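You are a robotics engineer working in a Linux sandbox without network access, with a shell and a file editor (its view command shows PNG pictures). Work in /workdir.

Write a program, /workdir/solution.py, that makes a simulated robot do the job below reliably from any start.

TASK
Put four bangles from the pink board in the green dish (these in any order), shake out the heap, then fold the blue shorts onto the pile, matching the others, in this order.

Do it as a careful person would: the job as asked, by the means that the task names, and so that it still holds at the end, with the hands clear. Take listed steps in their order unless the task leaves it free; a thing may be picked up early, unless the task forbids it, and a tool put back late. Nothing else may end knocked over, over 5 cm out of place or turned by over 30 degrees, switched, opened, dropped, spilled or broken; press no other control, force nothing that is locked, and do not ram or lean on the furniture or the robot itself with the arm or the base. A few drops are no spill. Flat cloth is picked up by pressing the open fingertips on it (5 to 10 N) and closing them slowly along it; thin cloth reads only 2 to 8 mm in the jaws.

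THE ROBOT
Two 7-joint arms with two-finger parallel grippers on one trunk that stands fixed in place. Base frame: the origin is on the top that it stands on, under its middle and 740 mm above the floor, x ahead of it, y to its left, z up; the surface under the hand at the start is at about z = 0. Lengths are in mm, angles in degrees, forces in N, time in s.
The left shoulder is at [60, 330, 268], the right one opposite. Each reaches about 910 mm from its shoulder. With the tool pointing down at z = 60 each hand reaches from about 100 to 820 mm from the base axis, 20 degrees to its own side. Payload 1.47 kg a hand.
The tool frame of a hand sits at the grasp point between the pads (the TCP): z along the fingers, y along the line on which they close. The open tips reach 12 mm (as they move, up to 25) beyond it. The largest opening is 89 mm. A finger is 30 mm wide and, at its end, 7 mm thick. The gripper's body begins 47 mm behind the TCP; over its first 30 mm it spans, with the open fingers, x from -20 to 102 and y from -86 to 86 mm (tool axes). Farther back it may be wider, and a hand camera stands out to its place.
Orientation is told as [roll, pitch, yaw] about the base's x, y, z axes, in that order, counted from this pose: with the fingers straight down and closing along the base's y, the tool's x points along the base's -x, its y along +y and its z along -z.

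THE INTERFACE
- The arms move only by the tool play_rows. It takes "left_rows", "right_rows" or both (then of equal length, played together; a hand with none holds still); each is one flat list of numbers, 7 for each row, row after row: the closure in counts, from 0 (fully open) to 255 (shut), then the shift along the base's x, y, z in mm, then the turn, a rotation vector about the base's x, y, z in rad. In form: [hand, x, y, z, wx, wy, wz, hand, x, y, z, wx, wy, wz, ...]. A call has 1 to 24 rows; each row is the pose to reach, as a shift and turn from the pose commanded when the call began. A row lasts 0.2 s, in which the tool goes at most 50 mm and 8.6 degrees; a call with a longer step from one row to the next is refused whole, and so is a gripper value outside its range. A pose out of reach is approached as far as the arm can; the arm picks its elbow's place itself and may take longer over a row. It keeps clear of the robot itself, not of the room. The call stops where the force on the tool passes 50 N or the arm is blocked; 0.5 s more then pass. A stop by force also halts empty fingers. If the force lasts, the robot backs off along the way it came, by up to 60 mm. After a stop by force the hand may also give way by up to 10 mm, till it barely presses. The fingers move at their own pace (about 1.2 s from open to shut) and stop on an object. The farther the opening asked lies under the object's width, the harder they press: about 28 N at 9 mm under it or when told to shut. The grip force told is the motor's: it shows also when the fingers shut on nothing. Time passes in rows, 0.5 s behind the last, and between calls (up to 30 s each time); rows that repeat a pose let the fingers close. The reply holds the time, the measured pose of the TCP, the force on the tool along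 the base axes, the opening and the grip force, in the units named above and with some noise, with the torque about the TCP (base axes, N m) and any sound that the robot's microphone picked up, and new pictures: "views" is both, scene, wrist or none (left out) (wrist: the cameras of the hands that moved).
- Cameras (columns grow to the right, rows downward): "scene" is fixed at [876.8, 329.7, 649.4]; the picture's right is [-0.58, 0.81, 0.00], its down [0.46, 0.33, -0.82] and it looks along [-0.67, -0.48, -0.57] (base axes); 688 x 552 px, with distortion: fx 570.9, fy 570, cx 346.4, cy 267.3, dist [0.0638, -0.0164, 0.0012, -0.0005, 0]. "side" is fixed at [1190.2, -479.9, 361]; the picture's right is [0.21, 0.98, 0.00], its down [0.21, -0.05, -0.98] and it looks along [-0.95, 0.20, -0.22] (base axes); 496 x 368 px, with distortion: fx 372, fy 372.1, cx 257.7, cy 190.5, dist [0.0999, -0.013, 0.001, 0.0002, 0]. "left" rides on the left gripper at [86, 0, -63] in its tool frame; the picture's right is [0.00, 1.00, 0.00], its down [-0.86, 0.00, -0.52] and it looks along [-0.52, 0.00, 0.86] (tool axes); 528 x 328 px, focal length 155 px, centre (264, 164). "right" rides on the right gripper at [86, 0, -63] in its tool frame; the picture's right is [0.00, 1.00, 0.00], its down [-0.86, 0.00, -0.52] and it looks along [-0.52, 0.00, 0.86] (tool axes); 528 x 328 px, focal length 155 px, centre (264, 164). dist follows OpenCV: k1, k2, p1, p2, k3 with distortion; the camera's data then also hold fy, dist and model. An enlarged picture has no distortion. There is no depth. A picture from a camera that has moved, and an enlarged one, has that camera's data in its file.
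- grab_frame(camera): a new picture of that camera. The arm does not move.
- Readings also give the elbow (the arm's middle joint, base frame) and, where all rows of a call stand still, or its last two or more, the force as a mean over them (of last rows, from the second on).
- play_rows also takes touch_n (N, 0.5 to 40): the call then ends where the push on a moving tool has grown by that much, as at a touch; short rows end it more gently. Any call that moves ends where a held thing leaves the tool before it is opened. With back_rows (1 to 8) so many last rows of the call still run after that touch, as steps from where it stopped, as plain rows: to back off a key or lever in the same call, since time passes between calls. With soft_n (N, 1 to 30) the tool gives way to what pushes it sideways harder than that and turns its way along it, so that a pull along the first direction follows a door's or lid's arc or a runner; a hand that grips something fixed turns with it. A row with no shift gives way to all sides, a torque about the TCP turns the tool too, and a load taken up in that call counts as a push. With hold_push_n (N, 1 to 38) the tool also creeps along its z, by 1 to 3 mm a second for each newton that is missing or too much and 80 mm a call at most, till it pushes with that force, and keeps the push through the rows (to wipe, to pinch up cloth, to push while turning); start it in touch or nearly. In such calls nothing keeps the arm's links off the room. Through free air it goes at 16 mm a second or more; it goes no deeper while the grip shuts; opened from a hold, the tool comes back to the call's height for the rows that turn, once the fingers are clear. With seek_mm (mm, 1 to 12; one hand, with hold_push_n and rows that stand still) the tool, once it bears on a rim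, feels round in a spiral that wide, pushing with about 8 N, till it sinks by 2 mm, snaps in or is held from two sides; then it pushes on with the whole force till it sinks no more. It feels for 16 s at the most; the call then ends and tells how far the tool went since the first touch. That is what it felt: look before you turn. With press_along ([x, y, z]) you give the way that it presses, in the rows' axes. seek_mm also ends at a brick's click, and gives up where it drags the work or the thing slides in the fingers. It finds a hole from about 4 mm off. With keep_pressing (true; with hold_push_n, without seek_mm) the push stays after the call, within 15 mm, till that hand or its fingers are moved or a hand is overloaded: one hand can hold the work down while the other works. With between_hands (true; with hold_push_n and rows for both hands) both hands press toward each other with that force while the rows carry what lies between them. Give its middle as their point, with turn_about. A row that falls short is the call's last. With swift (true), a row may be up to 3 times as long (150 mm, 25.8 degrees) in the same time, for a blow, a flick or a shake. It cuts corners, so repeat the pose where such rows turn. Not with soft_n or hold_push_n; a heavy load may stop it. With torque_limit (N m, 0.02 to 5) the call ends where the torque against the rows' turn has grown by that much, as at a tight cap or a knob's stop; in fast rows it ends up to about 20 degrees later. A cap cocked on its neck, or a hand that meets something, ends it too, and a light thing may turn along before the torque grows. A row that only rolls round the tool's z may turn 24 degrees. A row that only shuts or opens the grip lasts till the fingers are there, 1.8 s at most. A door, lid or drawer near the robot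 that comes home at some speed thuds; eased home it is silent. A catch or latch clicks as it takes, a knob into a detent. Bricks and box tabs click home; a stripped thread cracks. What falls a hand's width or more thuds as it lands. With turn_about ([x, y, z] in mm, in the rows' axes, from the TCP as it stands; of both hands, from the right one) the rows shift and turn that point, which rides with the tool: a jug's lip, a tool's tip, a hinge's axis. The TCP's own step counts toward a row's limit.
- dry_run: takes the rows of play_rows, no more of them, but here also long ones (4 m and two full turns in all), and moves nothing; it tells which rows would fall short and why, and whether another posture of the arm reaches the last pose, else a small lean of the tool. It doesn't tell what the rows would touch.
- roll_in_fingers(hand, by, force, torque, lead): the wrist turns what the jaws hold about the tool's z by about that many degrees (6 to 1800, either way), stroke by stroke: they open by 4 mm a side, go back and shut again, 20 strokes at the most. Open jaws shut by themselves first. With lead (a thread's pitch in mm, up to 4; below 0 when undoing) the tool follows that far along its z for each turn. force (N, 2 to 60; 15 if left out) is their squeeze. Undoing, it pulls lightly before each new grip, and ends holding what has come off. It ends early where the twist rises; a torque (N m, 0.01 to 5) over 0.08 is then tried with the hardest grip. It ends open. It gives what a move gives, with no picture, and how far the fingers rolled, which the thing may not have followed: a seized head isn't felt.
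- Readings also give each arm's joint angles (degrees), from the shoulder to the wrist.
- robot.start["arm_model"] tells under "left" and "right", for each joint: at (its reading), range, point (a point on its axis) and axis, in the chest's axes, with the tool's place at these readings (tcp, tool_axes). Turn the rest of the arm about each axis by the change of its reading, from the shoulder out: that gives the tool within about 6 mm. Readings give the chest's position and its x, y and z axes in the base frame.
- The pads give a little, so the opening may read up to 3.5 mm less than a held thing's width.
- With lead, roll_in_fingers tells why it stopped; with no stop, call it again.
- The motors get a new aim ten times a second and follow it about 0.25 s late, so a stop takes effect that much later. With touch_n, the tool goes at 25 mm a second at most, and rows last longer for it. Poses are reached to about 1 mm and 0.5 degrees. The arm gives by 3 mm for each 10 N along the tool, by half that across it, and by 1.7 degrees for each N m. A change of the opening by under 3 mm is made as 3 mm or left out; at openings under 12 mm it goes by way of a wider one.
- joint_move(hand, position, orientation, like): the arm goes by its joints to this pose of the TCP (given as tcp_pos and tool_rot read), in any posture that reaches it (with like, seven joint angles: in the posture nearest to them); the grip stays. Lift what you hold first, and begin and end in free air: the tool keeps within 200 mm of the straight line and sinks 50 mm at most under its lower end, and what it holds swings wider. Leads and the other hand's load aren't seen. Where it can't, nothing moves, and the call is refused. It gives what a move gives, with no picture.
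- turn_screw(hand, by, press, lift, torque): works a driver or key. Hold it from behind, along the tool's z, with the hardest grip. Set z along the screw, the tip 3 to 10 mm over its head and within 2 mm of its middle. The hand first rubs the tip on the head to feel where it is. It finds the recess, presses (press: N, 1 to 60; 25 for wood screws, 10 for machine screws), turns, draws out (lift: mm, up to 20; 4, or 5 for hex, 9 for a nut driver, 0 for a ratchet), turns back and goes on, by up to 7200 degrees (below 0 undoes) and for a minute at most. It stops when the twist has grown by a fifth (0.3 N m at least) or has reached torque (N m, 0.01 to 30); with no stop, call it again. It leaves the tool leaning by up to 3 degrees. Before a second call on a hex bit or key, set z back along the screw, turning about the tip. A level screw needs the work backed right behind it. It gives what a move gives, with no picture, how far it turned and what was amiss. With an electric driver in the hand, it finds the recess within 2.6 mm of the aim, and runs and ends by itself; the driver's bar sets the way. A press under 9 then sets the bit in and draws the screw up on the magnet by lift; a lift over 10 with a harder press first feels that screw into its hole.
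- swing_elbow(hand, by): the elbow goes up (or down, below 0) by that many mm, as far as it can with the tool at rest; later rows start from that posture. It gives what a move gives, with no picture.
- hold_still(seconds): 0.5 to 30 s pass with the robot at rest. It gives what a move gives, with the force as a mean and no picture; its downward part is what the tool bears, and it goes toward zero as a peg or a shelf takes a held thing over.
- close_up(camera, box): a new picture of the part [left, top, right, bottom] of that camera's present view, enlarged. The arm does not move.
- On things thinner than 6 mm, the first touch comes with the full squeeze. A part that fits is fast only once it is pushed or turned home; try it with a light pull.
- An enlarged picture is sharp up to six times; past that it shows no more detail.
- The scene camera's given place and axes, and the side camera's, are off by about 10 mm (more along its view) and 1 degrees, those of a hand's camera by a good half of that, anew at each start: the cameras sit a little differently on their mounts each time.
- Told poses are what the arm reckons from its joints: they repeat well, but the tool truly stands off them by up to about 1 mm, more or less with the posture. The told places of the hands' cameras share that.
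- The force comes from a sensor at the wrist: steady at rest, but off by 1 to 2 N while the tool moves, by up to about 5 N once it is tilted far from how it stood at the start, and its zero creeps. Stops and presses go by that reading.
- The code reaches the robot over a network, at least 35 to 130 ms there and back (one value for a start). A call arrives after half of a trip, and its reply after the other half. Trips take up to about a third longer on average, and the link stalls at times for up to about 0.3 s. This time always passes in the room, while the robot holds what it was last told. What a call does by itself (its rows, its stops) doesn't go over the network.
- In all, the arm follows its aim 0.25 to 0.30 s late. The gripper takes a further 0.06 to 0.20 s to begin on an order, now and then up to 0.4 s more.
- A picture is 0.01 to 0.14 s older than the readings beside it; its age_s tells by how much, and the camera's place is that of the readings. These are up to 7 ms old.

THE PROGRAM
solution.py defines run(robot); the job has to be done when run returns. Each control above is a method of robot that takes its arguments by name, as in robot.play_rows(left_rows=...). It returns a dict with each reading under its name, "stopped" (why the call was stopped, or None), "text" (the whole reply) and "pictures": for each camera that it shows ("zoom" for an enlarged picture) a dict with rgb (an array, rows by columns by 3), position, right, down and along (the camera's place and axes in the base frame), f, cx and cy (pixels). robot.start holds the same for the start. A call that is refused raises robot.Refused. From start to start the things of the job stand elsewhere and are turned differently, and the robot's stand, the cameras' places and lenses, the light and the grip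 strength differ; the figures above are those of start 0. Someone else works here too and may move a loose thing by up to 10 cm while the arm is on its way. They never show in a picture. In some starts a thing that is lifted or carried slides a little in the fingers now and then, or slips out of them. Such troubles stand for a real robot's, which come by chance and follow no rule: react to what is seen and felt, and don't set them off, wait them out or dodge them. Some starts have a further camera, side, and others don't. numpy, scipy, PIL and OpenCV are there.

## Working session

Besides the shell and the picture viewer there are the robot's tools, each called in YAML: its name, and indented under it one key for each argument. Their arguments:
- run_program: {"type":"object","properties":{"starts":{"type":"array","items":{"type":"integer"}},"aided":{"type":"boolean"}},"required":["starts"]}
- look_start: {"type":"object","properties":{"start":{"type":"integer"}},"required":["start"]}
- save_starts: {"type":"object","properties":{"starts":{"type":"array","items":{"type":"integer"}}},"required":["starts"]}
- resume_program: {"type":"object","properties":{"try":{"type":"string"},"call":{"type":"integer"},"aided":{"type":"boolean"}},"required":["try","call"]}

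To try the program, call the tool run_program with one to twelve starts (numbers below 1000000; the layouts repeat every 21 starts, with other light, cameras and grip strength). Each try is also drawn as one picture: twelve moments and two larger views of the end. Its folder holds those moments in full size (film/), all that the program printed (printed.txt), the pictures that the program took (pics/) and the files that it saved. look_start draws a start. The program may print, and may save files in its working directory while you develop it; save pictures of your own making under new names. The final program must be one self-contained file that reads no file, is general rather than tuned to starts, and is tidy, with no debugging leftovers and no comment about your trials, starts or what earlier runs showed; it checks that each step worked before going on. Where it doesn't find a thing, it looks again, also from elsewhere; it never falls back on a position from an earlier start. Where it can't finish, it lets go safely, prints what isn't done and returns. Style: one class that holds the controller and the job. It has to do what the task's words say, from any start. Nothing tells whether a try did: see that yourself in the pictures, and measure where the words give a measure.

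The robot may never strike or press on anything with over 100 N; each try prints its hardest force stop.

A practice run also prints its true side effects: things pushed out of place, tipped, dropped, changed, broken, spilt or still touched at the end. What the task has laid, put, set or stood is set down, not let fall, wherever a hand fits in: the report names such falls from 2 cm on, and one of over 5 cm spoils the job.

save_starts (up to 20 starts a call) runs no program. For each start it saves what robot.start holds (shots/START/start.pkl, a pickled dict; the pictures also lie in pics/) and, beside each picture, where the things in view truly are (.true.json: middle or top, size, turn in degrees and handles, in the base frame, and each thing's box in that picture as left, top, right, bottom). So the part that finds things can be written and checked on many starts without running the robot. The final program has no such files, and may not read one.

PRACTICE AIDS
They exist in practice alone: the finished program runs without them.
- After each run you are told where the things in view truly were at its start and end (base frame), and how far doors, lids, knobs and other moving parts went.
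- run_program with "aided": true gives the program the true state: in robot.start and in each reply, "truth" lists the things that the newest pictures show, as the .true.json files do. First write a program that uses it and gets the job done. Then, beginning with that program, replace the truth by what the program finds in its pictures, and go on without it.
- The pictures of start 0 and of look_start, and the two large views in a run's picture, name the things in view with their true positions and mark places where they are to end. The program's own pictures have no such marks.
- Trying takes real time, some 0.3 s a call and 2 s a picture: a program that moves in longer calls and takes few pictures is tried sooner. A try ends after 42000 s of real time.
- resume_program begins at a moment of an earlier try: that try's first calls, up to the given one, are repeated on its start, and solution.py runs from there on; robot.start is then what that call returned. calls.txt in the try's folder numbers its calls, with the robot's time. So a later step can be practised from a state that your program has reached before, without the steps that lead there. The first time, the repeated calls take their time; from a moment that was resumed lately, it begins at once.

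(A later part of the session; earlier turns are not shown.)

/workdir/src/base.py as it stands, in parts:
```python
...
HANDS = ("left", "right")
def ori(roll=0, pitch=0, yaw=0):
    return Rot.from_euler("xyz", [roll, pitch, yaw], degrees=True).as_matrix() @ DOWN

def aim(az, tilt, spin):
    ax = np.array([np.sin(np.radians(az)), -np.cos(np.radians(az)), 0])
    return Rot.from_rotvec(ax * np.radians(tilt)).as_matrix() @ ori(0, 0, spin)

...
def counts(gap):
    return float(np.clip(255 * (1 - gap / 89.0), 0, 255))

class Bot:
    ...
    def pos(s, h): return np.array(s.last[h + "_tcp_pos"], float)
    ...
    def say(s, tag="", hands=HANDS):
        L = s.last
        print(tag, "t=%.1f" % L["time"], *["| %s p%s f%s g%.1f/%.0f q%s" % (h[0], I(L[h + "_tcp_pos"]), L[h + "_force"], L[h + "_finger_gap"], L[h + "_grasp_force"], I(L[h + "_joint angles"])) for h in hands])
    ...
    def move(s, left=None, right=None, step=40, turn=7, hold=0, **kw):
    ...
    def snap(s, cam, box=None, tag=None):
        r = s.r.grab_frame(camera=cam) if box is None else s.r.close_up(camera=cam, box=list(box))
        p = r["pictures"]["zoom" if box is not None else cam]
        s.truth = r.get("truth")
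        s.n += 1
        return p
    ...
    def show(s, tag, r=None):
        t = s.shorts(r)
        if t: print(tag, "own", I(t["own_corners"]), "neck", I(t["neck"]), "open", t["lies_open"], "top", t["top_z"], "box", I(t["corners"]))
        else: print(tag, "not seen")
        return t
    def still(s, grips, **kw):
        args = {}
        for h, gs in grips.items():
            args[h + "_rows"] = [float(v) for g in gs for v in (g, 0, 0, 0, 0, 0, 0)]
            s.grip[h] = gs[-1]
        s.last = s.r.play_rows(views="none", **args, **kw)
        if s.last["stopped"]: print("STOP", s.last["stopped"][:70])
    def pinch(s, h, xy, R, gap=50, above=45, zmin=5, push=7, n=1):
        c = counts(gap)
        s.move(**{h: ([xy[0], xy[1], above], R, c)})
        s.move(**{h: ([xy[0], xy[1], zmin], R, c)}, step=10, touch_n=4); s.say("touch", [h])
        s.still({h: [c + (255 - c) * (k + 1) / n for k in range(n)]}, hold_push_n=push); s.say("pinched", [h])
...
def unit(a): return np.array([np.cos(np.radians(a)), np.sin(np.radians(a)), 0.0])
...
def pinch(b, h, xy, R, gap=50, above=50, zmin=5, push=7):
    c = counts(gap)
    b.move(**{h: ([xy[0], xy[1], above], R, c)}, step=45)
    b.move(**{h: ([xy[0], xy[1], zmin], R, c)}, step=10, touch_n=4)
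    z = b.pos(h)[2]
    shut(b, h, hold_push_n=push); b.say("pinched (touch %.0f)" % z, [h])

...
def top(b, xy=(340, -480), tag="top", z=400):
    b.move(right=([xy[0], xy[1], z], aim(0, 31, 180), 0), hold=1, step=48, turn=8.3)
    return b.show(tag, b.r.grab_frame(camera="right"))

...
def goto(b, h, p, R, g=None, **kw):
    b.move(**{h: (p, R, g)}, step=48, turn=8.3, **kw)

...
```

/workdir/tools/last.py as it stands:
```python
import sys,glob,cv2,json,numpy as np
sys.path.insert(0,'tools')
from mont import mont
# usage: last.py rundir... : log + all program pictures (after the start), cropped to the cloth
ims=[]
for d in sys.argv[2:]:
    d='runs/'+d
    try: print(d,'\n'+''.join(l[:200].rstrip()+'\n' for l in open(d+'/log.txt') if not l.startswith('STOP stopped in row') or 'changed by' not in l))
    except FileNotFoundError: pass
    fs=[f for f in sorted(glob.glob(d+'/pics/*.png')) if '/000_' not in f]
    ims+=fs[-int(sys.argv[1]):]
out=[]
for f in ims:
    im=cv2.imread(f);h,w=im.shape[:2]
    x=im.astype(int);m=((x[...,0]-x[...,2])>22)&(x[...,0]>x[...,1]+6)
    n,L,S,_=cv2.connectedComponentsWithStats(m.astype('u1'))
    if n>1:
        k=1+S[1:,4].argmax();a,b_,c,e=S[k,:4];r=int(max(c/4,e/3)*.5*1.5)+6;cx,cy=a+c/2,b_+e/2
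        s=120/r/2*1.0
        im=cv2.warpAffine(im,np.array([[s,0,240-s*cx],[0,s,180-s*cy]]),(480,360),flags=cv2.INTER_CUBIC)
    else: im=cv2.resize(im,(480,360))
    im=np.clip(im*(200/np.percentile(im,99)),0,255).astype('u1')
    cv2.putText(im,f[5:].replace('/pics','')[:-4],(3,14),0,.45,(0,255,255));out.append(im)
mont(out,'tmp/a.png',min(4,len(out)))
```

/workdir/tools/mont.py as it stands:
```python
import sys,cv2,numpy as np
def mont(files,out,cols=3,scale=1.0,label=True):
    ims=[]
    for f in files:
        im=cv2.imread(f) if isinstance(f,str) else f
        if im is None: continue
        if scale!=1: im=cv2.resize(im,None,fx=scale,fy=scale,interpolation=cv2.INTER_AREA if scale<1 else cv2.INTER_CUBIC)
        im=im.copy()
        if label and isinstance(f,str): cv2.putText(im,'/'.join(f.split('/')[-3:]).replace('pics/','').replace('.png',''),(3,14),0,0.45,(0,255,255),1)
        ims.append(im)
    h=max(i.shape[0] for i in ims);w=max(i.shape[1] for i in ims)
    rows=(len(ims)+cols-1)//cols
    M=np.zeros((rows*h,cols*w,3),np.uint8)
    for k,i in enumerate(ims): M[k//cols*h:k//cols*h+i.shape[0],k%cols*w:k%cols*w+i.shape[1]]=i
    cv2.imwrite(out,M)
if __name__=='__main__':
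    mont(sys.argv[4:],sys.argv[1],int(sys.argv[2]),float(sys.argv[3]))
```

resume_program:
  try: "014_start1"
  call: 39
  aided: true

```text
start 1: the program ran to its end; ended at 92 s after 13 calls; force stops 0; side effects: none; picture: runs/017_start1/film.png
truly, at the start (base frame, mm): bangle middle [553.0, -103.0, 13.0], turned 87.0 degrees; keep dish top [471.0, 159.0, 10.0], turned 89.0 degrees; bangle middle [424.0, -61.0, 15.0], turned -91.0 degrees; bangle middle [507.0, 18.0, 15.0], turned -91.0 degrees; bangle middle [421.0, 22.0, 15.0], turned -91.0 degrees; blue denim shorts middle [241.0, -706.0, 33.0], its own corners (two of the hem, then the upper outer ends) [[173.0, -774.0, 1.0], [288.0, -748.0, 1.0], [290.0, -682.0, 3.0], [114.0, -652.0, 6.0]], the middle of its top edge [272.0, -606.0, 1.0], 24% lying open; folded cream shorts middle [232.0, 80.0, 34.0], turned 90.0 degrees; folded black shorts middle [242.0, 81.0, 15.0], turned 88.0 degrees; pink board middle [318.0, 71.0, 3.0], turned 89.0 degrees; green dish middle [471.0, 159.0, 19.0], turned 89.0 degrees
truly, at the end (base frame, mm): bangle middle [550.0, -95.0, 13.0], turned 91.0 degrees; keep dish top [471.0, 159.0, 10.0], turned 89.0 degrees; bangle middle [424.0, -61.0, 15.0], turned -91.0 degrees; bangle middle [507.0, 18.0, 15.0], turned -91.0 degrees; bangle middle [421.0, 22.0, 15.0], turned -91.0 degrees; blue denim shorts middle [440.0, -260.0, 10.0], its own corners (two of the hem, then the upper outer ends) [[542.0, -159.0, 38.0], [627.0, -132.0, -60.0], [211.0, -213.0, 19.0], [227.0, -199.0, 41.0]], the middle of its top edge [210.0, -367.0, 15.0], 41% lying open; folded cream shorts middle [232.0, 80.0, 34.0], turned 90.0 degrees; pink board middle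 [318.0, 71.0, 3.0], turned 89.0 degrees; green dish middle [471.0, 159.0, 19.0], turned 89.0 degrees; folded black shorts middle [242.0, 81.0, 15.0], turned 88.0 degrees; yellow small plug middle [341.0, 395.0, 6.0], turned 90.0 degrees; yellow lead middle [459.0, 425.0, 2.0]; yellow wide plug middle [340.0, 455.0, 6.0], turned 90.0 degrees
truly, parts that move: pink mailer left front ear turns from 90 (shut) to 0 (open) degrees: -0 at the start, -0 to -0 on the way, -0 at the end; pink mailer front wall turns from 90 (shut) to 0 (open) degrees: 0 at the start, 0 to 0 on the way, 0 at the end
```

```bash
cd /workdir; python3 tools/last.py 4 017_start1
```

```text
runs/017_start1 
pinched (touch 26) t=78.6 | r p[317, -599, 30] f[-0.7, 0.7, 8.4] g4.8/28 q[-42, 6, -4, 150, 2, 25, -71]
carried t=84.3 | r p[589, -129, 44] f[-0.2, -0.6, 1.7] g4.8/28 q[8, 59, 42, 75, -64, 98, 120]
w own [[552, -157, 34], [630, -131, -59], [211, -213, 19], [227, -199, 41]] neck [210, -366, 16] open 0.41 top 55.0 box [[640, -364, -47], [643, -134, -52], [233, -183, 31], [210, -366, 16]]
folded own [[542, -159, 38], [627, -132, -60], [211, -213, 19], [227, -199, 41]] neck [210, -367, 15] open 0.41 top 52.0 box [[640, -364, -47], [640, -136, -53], [232, -184, 31], [210, -367, 15]]
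```

View /workdir/tmp/a.png

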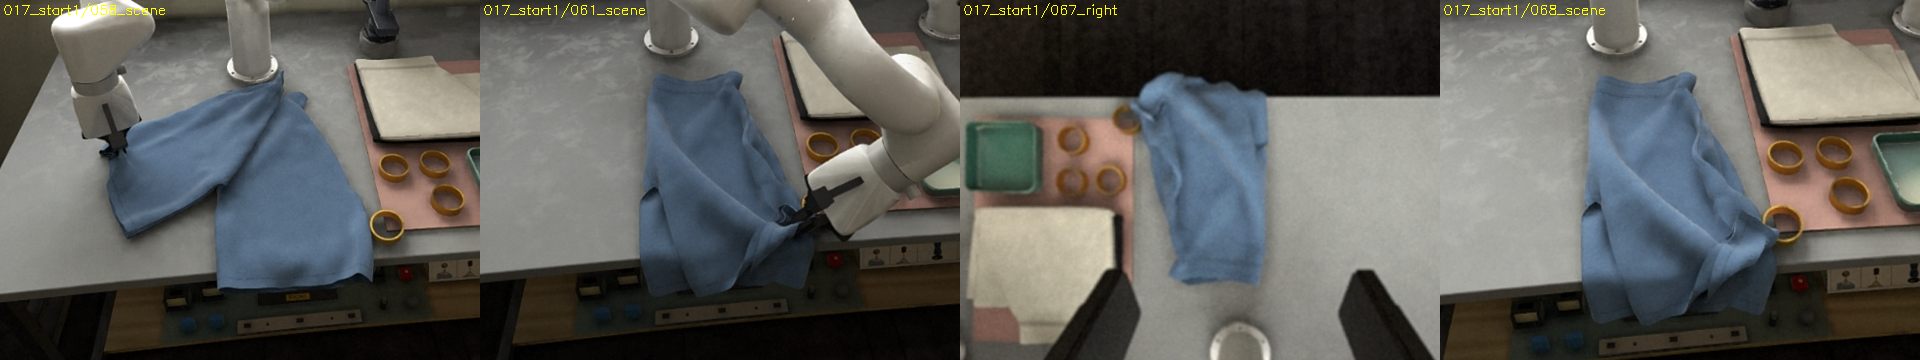

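```bash
cd /workdir
tail -1 runs/015_start1/calls.txt; cat > src/e9.py <<'E'
def run(robot):
    b = Bot(robot)
    for xy, yaw, gap, push, n in [((260, -240), 90, 60, 7, 0), ((300, -330), 90, 85, 20, 0), ((420, -340), 90, 85, 5, 10), ((540, -350), 90, 60, 30, 0), ((400, -215), 180, 85, 12, 0)]:
        R = ori(0, 0, yaw); c = counts(gap)
        goto(b, "right", [xy[0], xy[1], 90], R, c)
        b.move(right=([xy[0], xy[1], 55], R, c))
        b.move(right=([xy[0], xy[1], 5], R, c), step=10, touch_n=4)
        z = b.pos("right")[2]
        b.still({"right": [c, c, c] + [c + (240 - c) * (k + 1) / (n + 1) for k in range(n)] + [240, 255]}, hold_push_n=push); b.say("pinch %s touch %.0f" % ((xy, yaw, gap, push, n), z), ["right"])
        b.move(right=([xy[0], xy[1], 95], R), hold=3); b.say("  up", ["right"])
        b.snap("side")
        b.move(right=([xy[0], xy[1], 38], R))
        b.still({"right": [c]})
        b.move(right=([xy[0], xy[1], 90], R))
    top(b, (340, -330))
E
cat src/base.py src/e9.py > solution.py
```

```text
52 92.1 s grab_frame
```

resume_program:
  try: "015_start1"
  call: 52
  aided: true

```text
start 1: the program ran to its end; ended at 181 s after 47 calls; force stops 0; side effects: none; picture: runs/018_start1/film.png
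truly, at the start (base frame, mm): bangle middle [553.0, -103.0, 13.0], turned 87.0 degrees; keep dish top [471.0, 159.0, 10.0], turned 89.0 degrees; bangle middle [424.0, -61.0, 15.0], turned -91.0 degrees; bangle middle [507.0, 18.0, 15.0], turned -91.0 degrees; bangle middle [421.0, 22.0, 15.0], turned -91.0 degrees; blue denim shorts middle [241.0, -706.0, 33.0], its own corners (two of the hem, then the upper outer ends) [[173.0, -774.0, 1.0], [288.0, -748.0, 1.0], [290.0, -682.0, 3.0], [114.0, -652.0, 6.0]], the middle of its top edge [272.0, -606.0, 1.0], 24% lying open; folded cream shorts middle [232.0, 80.0, 34.0], turned 90.0 degrees; folded black shorts middle [242.0, 81.0, 15.0], turned 88.0 degrees; pink board middle [318.0, 71.0, 3.0], turned 89.0 degrees; green dish middle [471.0, 159.0, 19.0], turned 89.0 degrees
truly, at the end (base frame, mm): bangle middle [553.0, -103.0, 13.0], turned 87.0 degrees; keep dish top [471.0, 159.0, 10.0], turned 89.0 degrees; bangle middle [424.0, -61.0, 15.0], turned -91.0 degrees; bangle middle [507.0, 18.0, 15.0], turned -91.0 degrees; bangle middle [421.0, 22.0, 15.0], turned -91.0 degrees; blue denim shorts middle [391.0, -280.0, 13.0], its own corners (two of the hem, then the upper outer ends) [[613.0, -276.0, 8.0], [636.0, -189.0, 11.0], [189.0, -219.0, 14.0], [181.0, -217.0, 25.0]], the middle of its top edge [197.0, -371.0, 3.0], 40% lying open; folded cream shorts middle [232.0, 80.0, 34.0], turned 90.0 degrees; pink board middle [318.0, 71.0, 3.0], turned 89.0 degrees; green dish middle [471.0, 159.0, 19.0], turned 89.0 degrees; folded black shorts middle [242.0, 81.0, 15.0], turned 88.0 degrees; yellow small plug middle [341.0, 395.0, 6.0], turned 90.0 degrees; yellow lead middle [459.0, 425.0, 2.0]; yellow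 wide plug middle [340.0, 455.0, 6.0], turned 90.0 degrees
truly, parts that move: pink mailer left inner wall turns from 90 (shut) to 0 (open) degrees: 0 at the start, 0 to 0 on the way, 0 at the end; pink mailer left wall top turns from 90 (shut) to 0 (open) degrees: 0 at the start, 0 to 0 on the way, 0 at the end; pink mailer left outer wall turns from 90 (shut) to 0 (open) degrees: 0 at the start, 0 to 0 on the way, 0 at the end; pink mailer left front ear turns from 90 (shut) to 0 (open) degrees: -0 at the start, -0 to -0 on the way, -0 at the end
```

```bash
cd /workdir; python3 tools/last.py 6 018_start1
```

```text
runs/018_start1 
pinch ((260, -240), 90, 60, 7, 0) touch 31 t=102.3 | r p[262, -239, 34] f[0.1, -0.7, 8.5] g7.8/23 q[4, -26, 31, 178, 29, 28, 96]
  up t=104.1 | r p[258, -241, 92] f[0.7, -0.1, -1.4] g6.7/19 q[4, -46, 27, 175, 25, 50, 97]
pinch ((300, -330), 90, 85, 20, 0) touch 20 t=120.5 | r p[304, -329, 31] f[-1.3, 1.6, 20.6] g11.5/25 q[-15, -18, 20, 174, 15, 23, 81]
  up t=122.3 | r p[295, -331, 87] f[0.1, 0.2, -1.4] g10.0/20 q[-14, -36, 17, 173, 14, 43, 80]
pinch ((420, -340), 90, 85, 5, 10) touch 20 t=139.2 | r p[422, -340, 33] f[-0.5, 0.6, 7.7] g11.5/27 q[-22, 4, 20, 152, -3, 25, 90]
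  up t=140.9 | r p[419, -340, 93] f[-0.1, 0.3, -1.2] g10.7/25 q[-21, -8, 20, 150, 4, 38, 85]
pinch ((540, -350), 90, 60, 30, 0) touch 29 t=153.8 | r p[550, -350, 11] f[3.9, 0.6, 20.0] g59.2/16 q[-17, 25, 14, 125, -12, 29, 96]
STOP stopped in row 5 (right hand): the held thing left the tool; the comma
  up t=155.1 | r p[530, -350, 82] f[-0.2, -0.4, 0.5] g18.5/1 q[-19, 14, 16, 126, -6, 42, 92]
pinch ((400, -215), 180, 85, 12, 0) touch 20 t=171.1 | r p[403, -214, 30] f[-0.3, 0.9, 13.2] g11.5/25 q[-9, 5, 27, 152, -5, 24, 23]
  up t=172.8 | r p[397, -216, 90] f[-0.4, -0.8, -1.4] g11.1/24 q[-9, -8, 28, 151, 7, 37, 13]
top own [[613, -276, 8], [636, -189, 11], [189, -219, 14], [181, -217, 25]] neck [197, -371, 3] open 0.4 top 67.0 box [[636, -189, 11], [183, -198, 20], [197, -385, 15], [545, -427, 4]]
```

View /workdir/tmp/a.png

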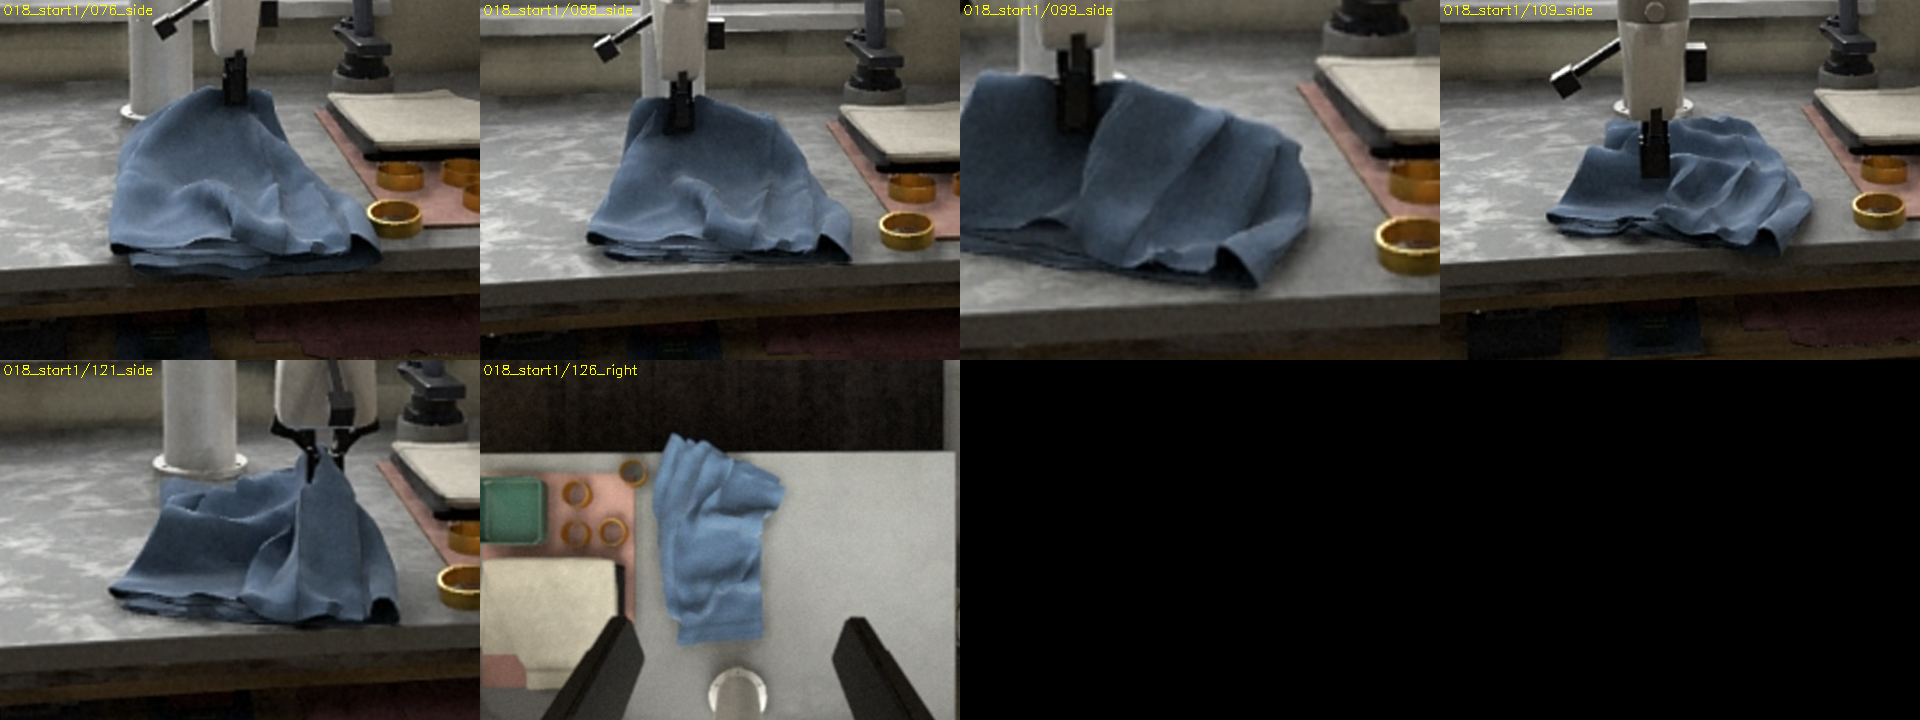

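```bash
cd /workdir
cat >> src/base.py <<'E'

def pinch2(b, L, Rr, RL, RR, gap=85, push=7, above=55):
    c = counts(gap)
    b.move(left=([L[0], L[1], above], RL, c), right=([Rr[0], Rr[1], above], RR, c), step=45)
    for h, p, R in (("left", L, RL), ("right", Rr, RR)):
        b.move(**{h: ([p[0], p[1], 5], R, c)}, step=10, touch_n=4)
    b.still({"left": [240, 255], "right": [240, 255]}, hold_push_n=push); b.say("pinched")

def onto_pile(b, pile, inset, L=275, tilt=50):
    c = np.array(pile["centre"]); c[2] = 0; yaw = pile["yaw"] - 90
    u, n = unit(yaw), unit(yaw + 90)
    w = np.linalg.norm(b.pos("left") - b.pos("right"))
    o = c - 140 * u - (160 - inset) * n
    def both(s, z, t, **kw):
        p = o + u * s + [0, 0, z]
        b.move(left=(p + n * w, aim(180 + yaw, t, 90 + yaw)), right=(p, aim(180 + yaw, t, 90 + yaw)), **kw); b.say("lay")
    both(120, L + 80, 10, step=35)
    both(12, L + 60, 20, step=20, hold=5); b.snap("side"); b.snap("scene")
    both(12, L + 25, 20, step=15)
    both(L - 12, 72, tilt, step=22, hold=1); b.snap("scene"); b.show("laid")
    b.still({h: [counts(36)] for h in HANDS})
    d = aim(180 + yaw, tilt, 90)[:, 2]
    b.move(**{h: (b.pos(h) + u * 55 + [0, 0, 25], None) for h in HANDS}, step=15)
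    b.move(left=([400, 330, 300], ori(0, 0, 90)), right=(b.pos("right") + [0, 0, 150], None), step=45)
    top(b, (230, c[1]), "end", z=330); b.snap("scene")
E
cat > src/e9.py <<'E'
def run(robot):
    b = Bot(robot)
    pile = {"centre": [232., 80., 34.], "yaw": 90}
    R = ori(0, 0, 90)
    b.move(left=([450, -60, 200], R, counts(85)), right=([450, -395, 150], R, counts(85)), step=48, turn=8.3)
    pinch2(b, (450, -225), (450, -392), R, R)
    b.move(left=([430, -225, 200], R), right=([430, -395, 200], R), step=35)
    b.move(left=([430, -205, 360], R), right=([430, -395, 360], R), step=35, hold=2); b.say("up")
    b.snap("side"); b.show("hang")
    onto_pile(b, pile, 20)
E
cat src/base.py src/e9.py > solution.py
```

```text
(no output)
```

resume_program:
  try: "015_start1"
  call: 52
  aided: true

```text
start 1: the program ran to its end; ended at 134 s after 23 calls; force stops 0; side effects: none; picture: runs/019_start1/film.png
truly, at the start (base frame, mm): bangle middle [553.0, -103.0, 13.0], turned 87.0 degrees; keep dish top [471.0, 159.0, 10.0], turned 89.0 degrees; bangle middle [424.0, -61.0, 15.0], turned -91.0 degrees; bangle middle [507.0, 18.0, 15.0], turned -91.0 degrees; bangle middle [421.0, 22.0, 15.0], turned -91.0 degrees; blue denim shorts middle [241.0, -706.0, 33.0], its own corners (two of the hem, then the upper outer ends) [[173.0, -774.0, 1.0], [288.0, -748.0, 1.0], [290.0, -682.0, 3.0], [114.0, -652.0, 6.0]], the middle of its top edge [272.0, -606.0, 1.0], 24% lying open; folded cream shorts middle [232.0, 80.0, 34.0], turned 90.0 degrees; folded black shorts middle [242.0, 81.0, 15.0], turned 88.0 degrees; pink board middle [318.0, 71.0, 3.0], turned 89.0 degrees; green dish middle [471.0, 159.0, 19.0], turned 89.0 degrees
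truly, at the end (base frame, mm): bangle middle [553.0, -103.0, 13.0], turned 87.0 degrees; keep dish top [471.0, 159.0, 10.0], turned 89.0 degrees; bangle middle [424.0, -61.0, 15.0], turned -91.0 degrees; bangle middle [507.0, 18.0, 15.0], turned -91.0 degrees; bangle middle [421.0, 21.0, 15.0], turned -91.0 degrees; blue denim shorts middle [242.0, 50.0, 58.0], its own corners (two of the hem, then the upper outer ends) [[208.0, 107.0, 49.0], [176.0, 178.0, 45.0], [80.0, 121.0, 60.0], [106.0, 110.0, 88.0]], the middle of its top edge [77.0, -58.0, 58.0], 31% lying open; folded cream shorts middle [232.0, 80.0, 34.0], turned 90.0 degrees; yellow small plug middle [341.0, 395.0, 6.0], turned 90.0 degrees; folded black shorts middle [242.0, 81.0, 15.0], turned 88.0 degrees; yellow lead middle [459.0, 425.0, 2.0]; yellow wide plug middle [340.0, 455.0, 6.0], turned 90.0 degrees; pink board middle [318.0, 71.0, 3.0], turned 89.0 degrees; green dish middle [471.0, 159.0, 19.0], turned 89.0 degrees; white small plug middle [339.0, 509.0, 6.0], turned 90.0 degrees; white lead middle [460.0, 539.0, 2.0]; white wide plug middle [340.0, 569.0, 6.0], turned 90.0 degrees
truly, parts that move: pink mailer left front ear turns from 90 (shut) to 0 (open) degrees: -0 at the start, -0 to -0 on the way, -0 at the end; pink mailer left inner wall turns from 90 (shut) to 0 (open) degrees: 0 at the start, 0 to 0 on the way, 0 at the end; pink mailer left wall top turns from 90 (shut) to 0 (open) degrees: 0 at the start, 0 to 0 on the way, 0 at the end; pink mailer right front ear turns from 90 (shut) to 0 (open) degrees: -0 at the start, -0 to -0 on the way, -0 at the end; pink mailer front wall turns from 90 (shut) to 0 (open) degrees: 0 at the start, 0 to 0 on the way, 0 at the end
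```

```bash
cd /workdir; python3 tools/last.py 8 019_start1
```

```text
runs/019_start1 
pinched t=106.5 | l p[450, -228, 32] f[-0.4, -1.9, 6.7] g13.7/25 q[46, 56, 14, 67, -14, 58, -28] | r p[451, -392, 37] f[-0.8, 1.1, 8.4] g14.1/18 q[-26, 8, 16, 145, -5, 28, 85]
up t=110.1 | l p[428, -213, 316] f[0.7, -17.8, -0.9] g9.2/28 q[54, 51, 8, 27, -6, 102, -33] | r p[431, -389, 325] f[-0.6, 17.8, -2.4] g10.7/28 q[-25, -20, 13, 120, 5, 80, 76]
hang own [[496, -230, 139], [473, -156, 121], [425, -221, 43], [362, -228, 73]] neck [415, -392, 46] open 0.11 top 337.0 box [[504, -399, 195], [458, -142, 171], [404, -150, 300], [396, -389, 49]]
lay t=113.6 | l p[214, 116, 355] f[-0.1, -20.1, -2.2] g9.2/28 q[45, -36, 2, 127, 8, 96, -43] | r p[211, -63, 359] f[0.0, 20.1, -1.1] g10.4/28 q[-11, -44, 41, 119, 31, 105, 116]
lay t=116.5 | l p[106, 118, 335] f[0.2, -17.4, -2.6] g9.2/28 q[48, -45, 6, 136, 20, 101, -36] | r p[106, -62, 335] f[-0.1, 17.5, -0.8] g10.0/28 q[-2, -52, 38, 127, 40, 115, 121]
lay t=118.1 | l p[104, 117, 300] f[-0.2, -12.8, -2.3] g9.2/27 q[48, -46, 7, 142, 21, 96, -37] | r p[103, -61, 300] f[0.1, 13.0, -0.7] g10.0/28 q[-2, -55, 41, 133, 42, 112, 119]
lay t=122.2 | l p[354, 116, 73] f[-1.6, -4.3, 2.9] g9.2/28 q[34, 31, -11, 108, 22, 91, -78] | r p[353, -59, 74] f[-2.7, 6.5, 7.5] g10.7/28 q[-12, 48, 50, 102, -4, 86, 132]
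laid own [[208, 107, 49], [176, 178, 45], [81, 120, 61], [110, 106, 92]] neck [78, -58, 61] open 0.3 top 102.0 box [[353, -80, 71], [350, 181, 84], [81, 120, 61], [78, -58, 61]]
end own [[208, 107, 49], [176, 178, 45], [80, 121, 60], [106, 110, 88]] neck [77, -58, 58] open 0.31 top 97.0 box [[356, -77, 68], [353, 185, 78], [80, 121, 60], [77, -58, 58]]
```

View /workdir/tmp/a.png

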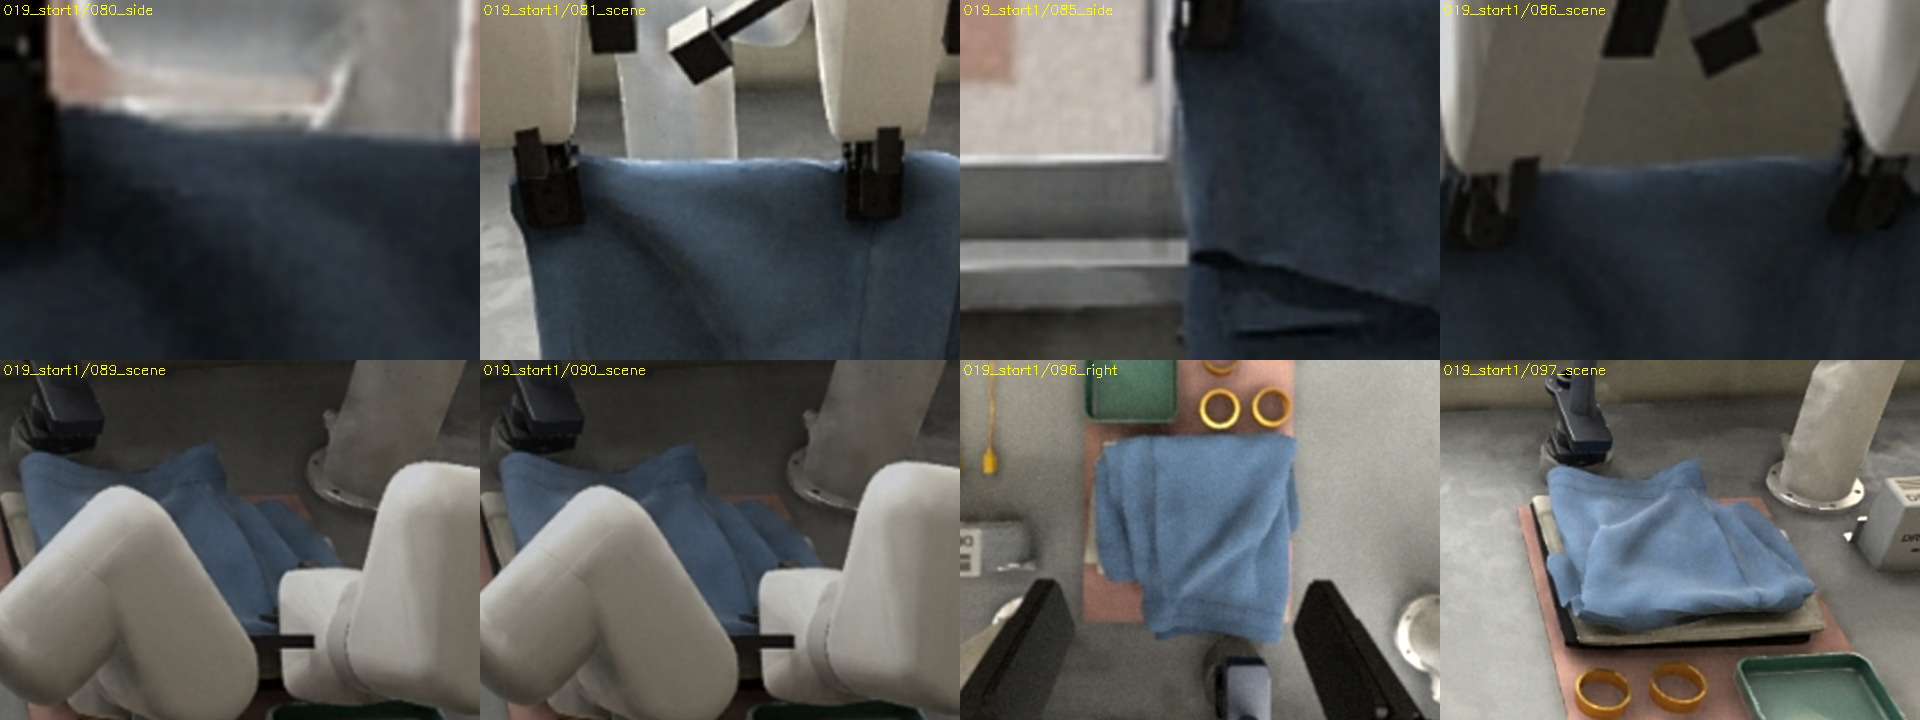

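```bash
cd /workdir
tail -1 runs/019_start1/calls.txt; cat > src/e9.py <<'E'
def zoom(b, cam, P, half):
    p = b.snap(cam)
    d = np.array(P) - p["position"]; z = d @ p["along"]
    u, v, r = p["cx"] + p["f"] * (d @ p["right"]) / z, p["cy"] + p["f"] * (d @ p["down"]) / z, p["f"] * half / z
    b.snap(cam, [int(u - r), int(v - r * .7), int(u + r), int(v + r * .7)])

def run(robot):
    b = Bot(robot)
    zoom(b, "scene", (120, 100, 70), 110)
    R = aim(0, 0, 135)
    goto(b, "right", [290, -20, 140], R, counts(30))
    b.move(right=([290, -20, 60], R), step=10, touch_n=2); b.say("", ["right"])
    z = b.pos("right")[2]
    b.move(right=([85, 140, z], R), step=15, hold_push_n=2); b.say("", ["right"])
    b.move(right=([85, 140, 170], R))
    top(b, (230, 80), "end", z=330)
    zoom(b, "scene", (120, 100, 70), 110)
E
cat src/base.py src/e9.py > solution.py
```

```text
75 134.0 s grab_frame
```

resume_program:
  try: "019_start1"
  call: 75
  aided: true

```text
start 1: the program ran to its end; ended at 148 s after 10 calls; force stops 0; side effects: denim shorts is still touched; picture: runs/020_start1/film.png
truly, at the start (base frame, mm): bangle middle [553.0, -103.0, 13.0], turned 87.0 degrees; keep dish top [471.0, 159.0, 10.0], turned 89.0 degrees; bangle middle [424.0, -61.0, 15.0], turned -91.0 degrees; bangle middle [507.0, 18.0, 15.0], turned -91.0 degrees; bangle middle [421.0, 22.0, 15.0], turned -91.0 degrees; blue denim shorts middle [241.0, -706.0, 33.0], its own corners (two of the hem, then the upper outer ends) [[173.0, -774.0, 1.0], [288.0, -748.0, 1.0], [290.0, -682.0, 3.0], [114.0, -652.0, 6.0]], the middle of its top edge [272.0, -606.0, 1.0], 24% lying open; folded cream shorts middle [232.0, 80.0, 34.0], turned 90.0 degrees; folded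 black shorts middle [242.0, 81.0, 15.0], turned 88.0 degrees; pink board middle [318.0, 71.0, 3.0], turned 89.0 degrees; green dish middle [471.0, 159.0, 19.0], turned 89.0 degrees
truly, at the end (base frame, mm): bangle middle [553.0, -103.0, 13.0], turned 87.0 degrees; keep dish top [471.0, 159.0, 10.0], turned 89.0 degrees; bangle middle [424.0, -61.0, 15.0], turned -91.0 degrees; bangle middle [507.0, 18.0, 15.0], turned -91.0 degrees; bangle middle [421.0, 22.0, 15.0], turned -91.0 degrees; blue denim shorts middle [177.0, 95.0, 61.0], its own corners (two of the hem, then the upper outer ends) [[208.0, 107.0, 49.0], [175.0, 176.0, 45.0], [67.0, 144.0, 2.0], [72.0, 175.0, 4.0]], the middle of its top edge [49.0, -1.0, 16.0], 24% lying open; folded cream shorts middle [232.0, 80.0, 34.0], turned 90.0 degrees; yellow small plug middle [341.0, 395.0, 6.0], turned 90.0 degrees; folded black shorts middle [242.0, 81.0, 15.0], turned 88.0 degrees; yellow lead middle [459.0, 425.0, 2.0]; yellow wide plug middle [340.0, 455.0, 6.0], turned 90.0 degrees; pink board middle [318.0, 71.0, 3.0], turned 89.0 degrees; green dish middle [471.0, 159.0, 19.0], turned 89.0 degrees; white small plug middle [339.0, 509.0, 6.0], turned 90.0 degrees; white lead middle [460.0, 539.0, 2.0]; white wide plug middle [340.0, 569.0, 6.0], turned 90.0 degrees
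truly, parts that move: pink mailer left front ear turns from 90 (shut) to 0 (open) degrees: -0 at the start, -0 to -0 on the way, -0 at the end; pink mailer left inner wall turns from 90 (shut) to 0 (open) degrees: 0 at the start, 0 to 0 on the way, 0 at the end; pink mailer left wall top turns from 90 (shut) to 0 (open) degrees: 0 at the start, 0 to 0 on the way, 0 at the end; pink mailer right front ear turns from 90 (shut) to 0 (open) degrees: -0 at the start, -0 to -0 on the way, -0 at the end; pink mailer front wall turns from 90 (shut) to 0 (open) degrees: 0 at the start, 0 to 0 on the way, 0 at the end; pink mailer right outer wall turns from 90 (shut) to 0 (open) degrees: 0 at the start, 0 to 0 on the way, 0 at the end
```

```bash
cd /workdir; cat runs/020_start1/log.txt | cut -c1-200; python3 tools/mont.py tmp/a.png 3 0.8 runs/020_start1/pics/*zoom*.png runs/020_start1/pics/*right.png
```

```text
STOP stopped in row 6 (right hand): the force on the tool changed by as muc
 t=139.5 | r p[290, -20, 89] f[0.0, 0.3, 1.4] g30.3/0 q[-6, -4, 59, 145, 6, 37, 94]
 t=143.8 | r p[86, 140, 83] f[0.6, -0.7, 0.3] g30.0/0 q[33, 22, 55, 126, -27, 44, 151]
end own [[208, 107, 49], [175, 176, 45], [67, 144, 2], [72, 175, 4]] neck [49, -1, 16] open 0.24 top 114.0 box [[309, 214, 59], [144, 226, 57], [49, -1, 16], [188, -72, 56]]
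```

View /workdir/tmp/a.png

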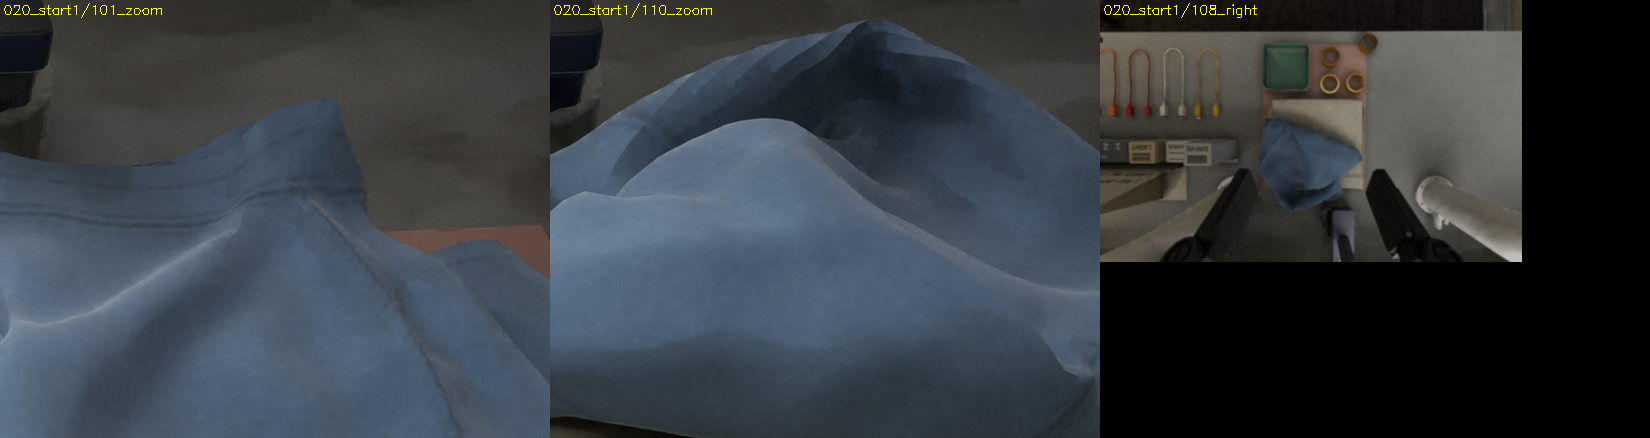

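```bash
cd /workdir
cat > src/e9.py <<'E'
def run(robot):
    b = Bot(robot)
    R = aim(180, 20, 180)
    goto(b, "right", [235, -412, 130], R, counts(85))
    b.move(left=([470, -100, 380], aim(-90, 90, 90)), step=48, turn=8.3)
    pinch(b, "right", (228, -412), R, gap=85, above=55)
    b.move(right=([300, -412, 200], aim(0, 0, 180)), step=35)
    b.move(right=([400, -430, 380], aim(0, 0, 150)), step=35)
    b.move(right=([400, -430, 560], aim(0, 0, 90)), step=35, hold=4); b.say("hung")
    b.show("hang", robot.grab_frame(camera="left")); b.snap("side"); b.snap("scene")
    b.move(right=([400, -430, 560], aim(90, 60, 90)), step=35, hold=4); b.say("hung")
    b.show("hang", robot.grab_frame(camera="left")); b.snap("side"); b.snap("scene")
E
cat src/base.py src/e9.py > solution.py
```

```text
(no output)
```

resume_program:
  try: "011_start1"
  call: 36
  aided: true

```text
start 1: the program ran to its end; ended at 90 s after 15 calls; force stops 0; side effects: denim shorts is still touched; picture: runs/021_start1/film.png
truly, at the start (base frame, mm): bangle middle [553.0, -103.0, 13.0], turned 87.0 degrees; keep dish top [471.0, 159.0, 10.0], turned 89.0 degrees; bangle middle [424.0, -61.0, 15.0], turned -91.0 degrees; bangle middle [507.0, 18.0, 15.0], turned -91.0 degrees; bangle middle [421.0, 22.0, 15.0], turned -91.0 degrees; blue denim shorts middle [241.0, -706.0, 33.0], its own corners (two of the hem, then the upper outer ends) [[173.0, -774.0, 1.0], [288.0, -748.0, 1.0], [290.0, -682.0, 3.0], [114.0, -652.0, 6.0]], the middle of its top edge [272.0, -606.0, 1.0], 24% lying open; folded cream shorts middle [232.0, 80.0, 34.0], turned 90.0 degrees; folded black shorts middle [242.0, 81.0, 15.0], turned 88.0 degrees; pink board middle [318.0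, 71.0, 3.0], turned 89.0 degrees; green dish middle [471.0, 159.0, 19.0], turned 89.0 degrees
truly, at the end (base frame, mm): bangle middle [553.0, -103.0, 13.0], turned 87.0 degrees; keep dish top [471.0, 159.0, 10.0], turned 89.0 degrees; bangle middle [424.0, -61.0, 15.0], turned -91.0 degrees; bangle middle [507.0, 18.0, 15.0], turned -91.0 degrees; bangle middle [421.0, 22.0, 15.0], turned -91.0 degrees; blue denim shorts middle [403.0, -419.0, 326.0], its own corners (two of the hem, then the upper outer ends) [[384.0, -416.0, 55.0], [439.0, -465.0, 63.0], [406.0, -284.0, 466.0], [301.0, -374.0, 462.0]], the middle of its top edge [401.0, -388.0, 583.0], 13% lying open; pink board middle [318.0, 71.0, 3.0], turned 89.0 degrees; folded cream shorts middle [232.0, 80.0, 34.0], turned 90.0 degrees; green dish middle [471.0, 159.0, 19.0], turned 89.0 degrees
truly, parts that move: pink mailer left inner wall turns from 90 (shut) to 0 (open) degrees: 0 at the start, 0 to 0 on the way, 0 at the end; pink mailer left wall top turns from 90 (shut) to 0 (open) degrees: 0 at the start, 0 to 0 on the way, 0 at the end
```

```bash
cd /workdir; cat runs/021_start1/log.txt | cut -c1-200; python3 tools/mont.py tmp/a.png 3 0.9 runs/021_start1/pics/*.png
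```

```text
STOP stopped in row 6 (right hand): the force on the tool changed by as muc
pinched (touch 21) t=78.1 | r p[233, -412, 31] f[1.0, 0.6, 6.6] g9.6/24 q[-68, -22, 56, 168, 18, 46, -32]
hung t=85.4 | l p[470, -99, 380] f[-0.1, -0.4, -0.6] g50.3/0 q[42, 3, -15, 122, 107, 68, -128] | r p[400, -430, 560] f[-0.3, 0.0, -3.4] g6.7/16 q[-98, -16, 59, 64, 16, 123, 59]
hang own [[297, -445, 88], [493, -400, 89], [419, -410, 387], [384, -383, 387]] neck [404, -388, 537] open 0.15 top 569.0 box [[507, -418, 107], [445, -329, 226], [283, -446, 91], [422, -608, 193]]
hung t=89.2 | l p[470, -100, 380] f[-0.1, -0.5, -0.5] g50.3/0 q[42, 3, -15, 122, 107, 68, -128] | r p[400, -430, 560] f[0.1, -0.1, -3.4] g6.7/16 q[-106, 15, 73, 72, 46, 128, 82]
hang own [[372, -394, 57], [411, -454, 62], [401, -287, 464], [305, -386, 458]] neck [401, -388, 583] open 0.12 top 596.0 box [[484, -360, 286], [385, -285, 450], [305, -386, 458], [415, -542, 155]]
```

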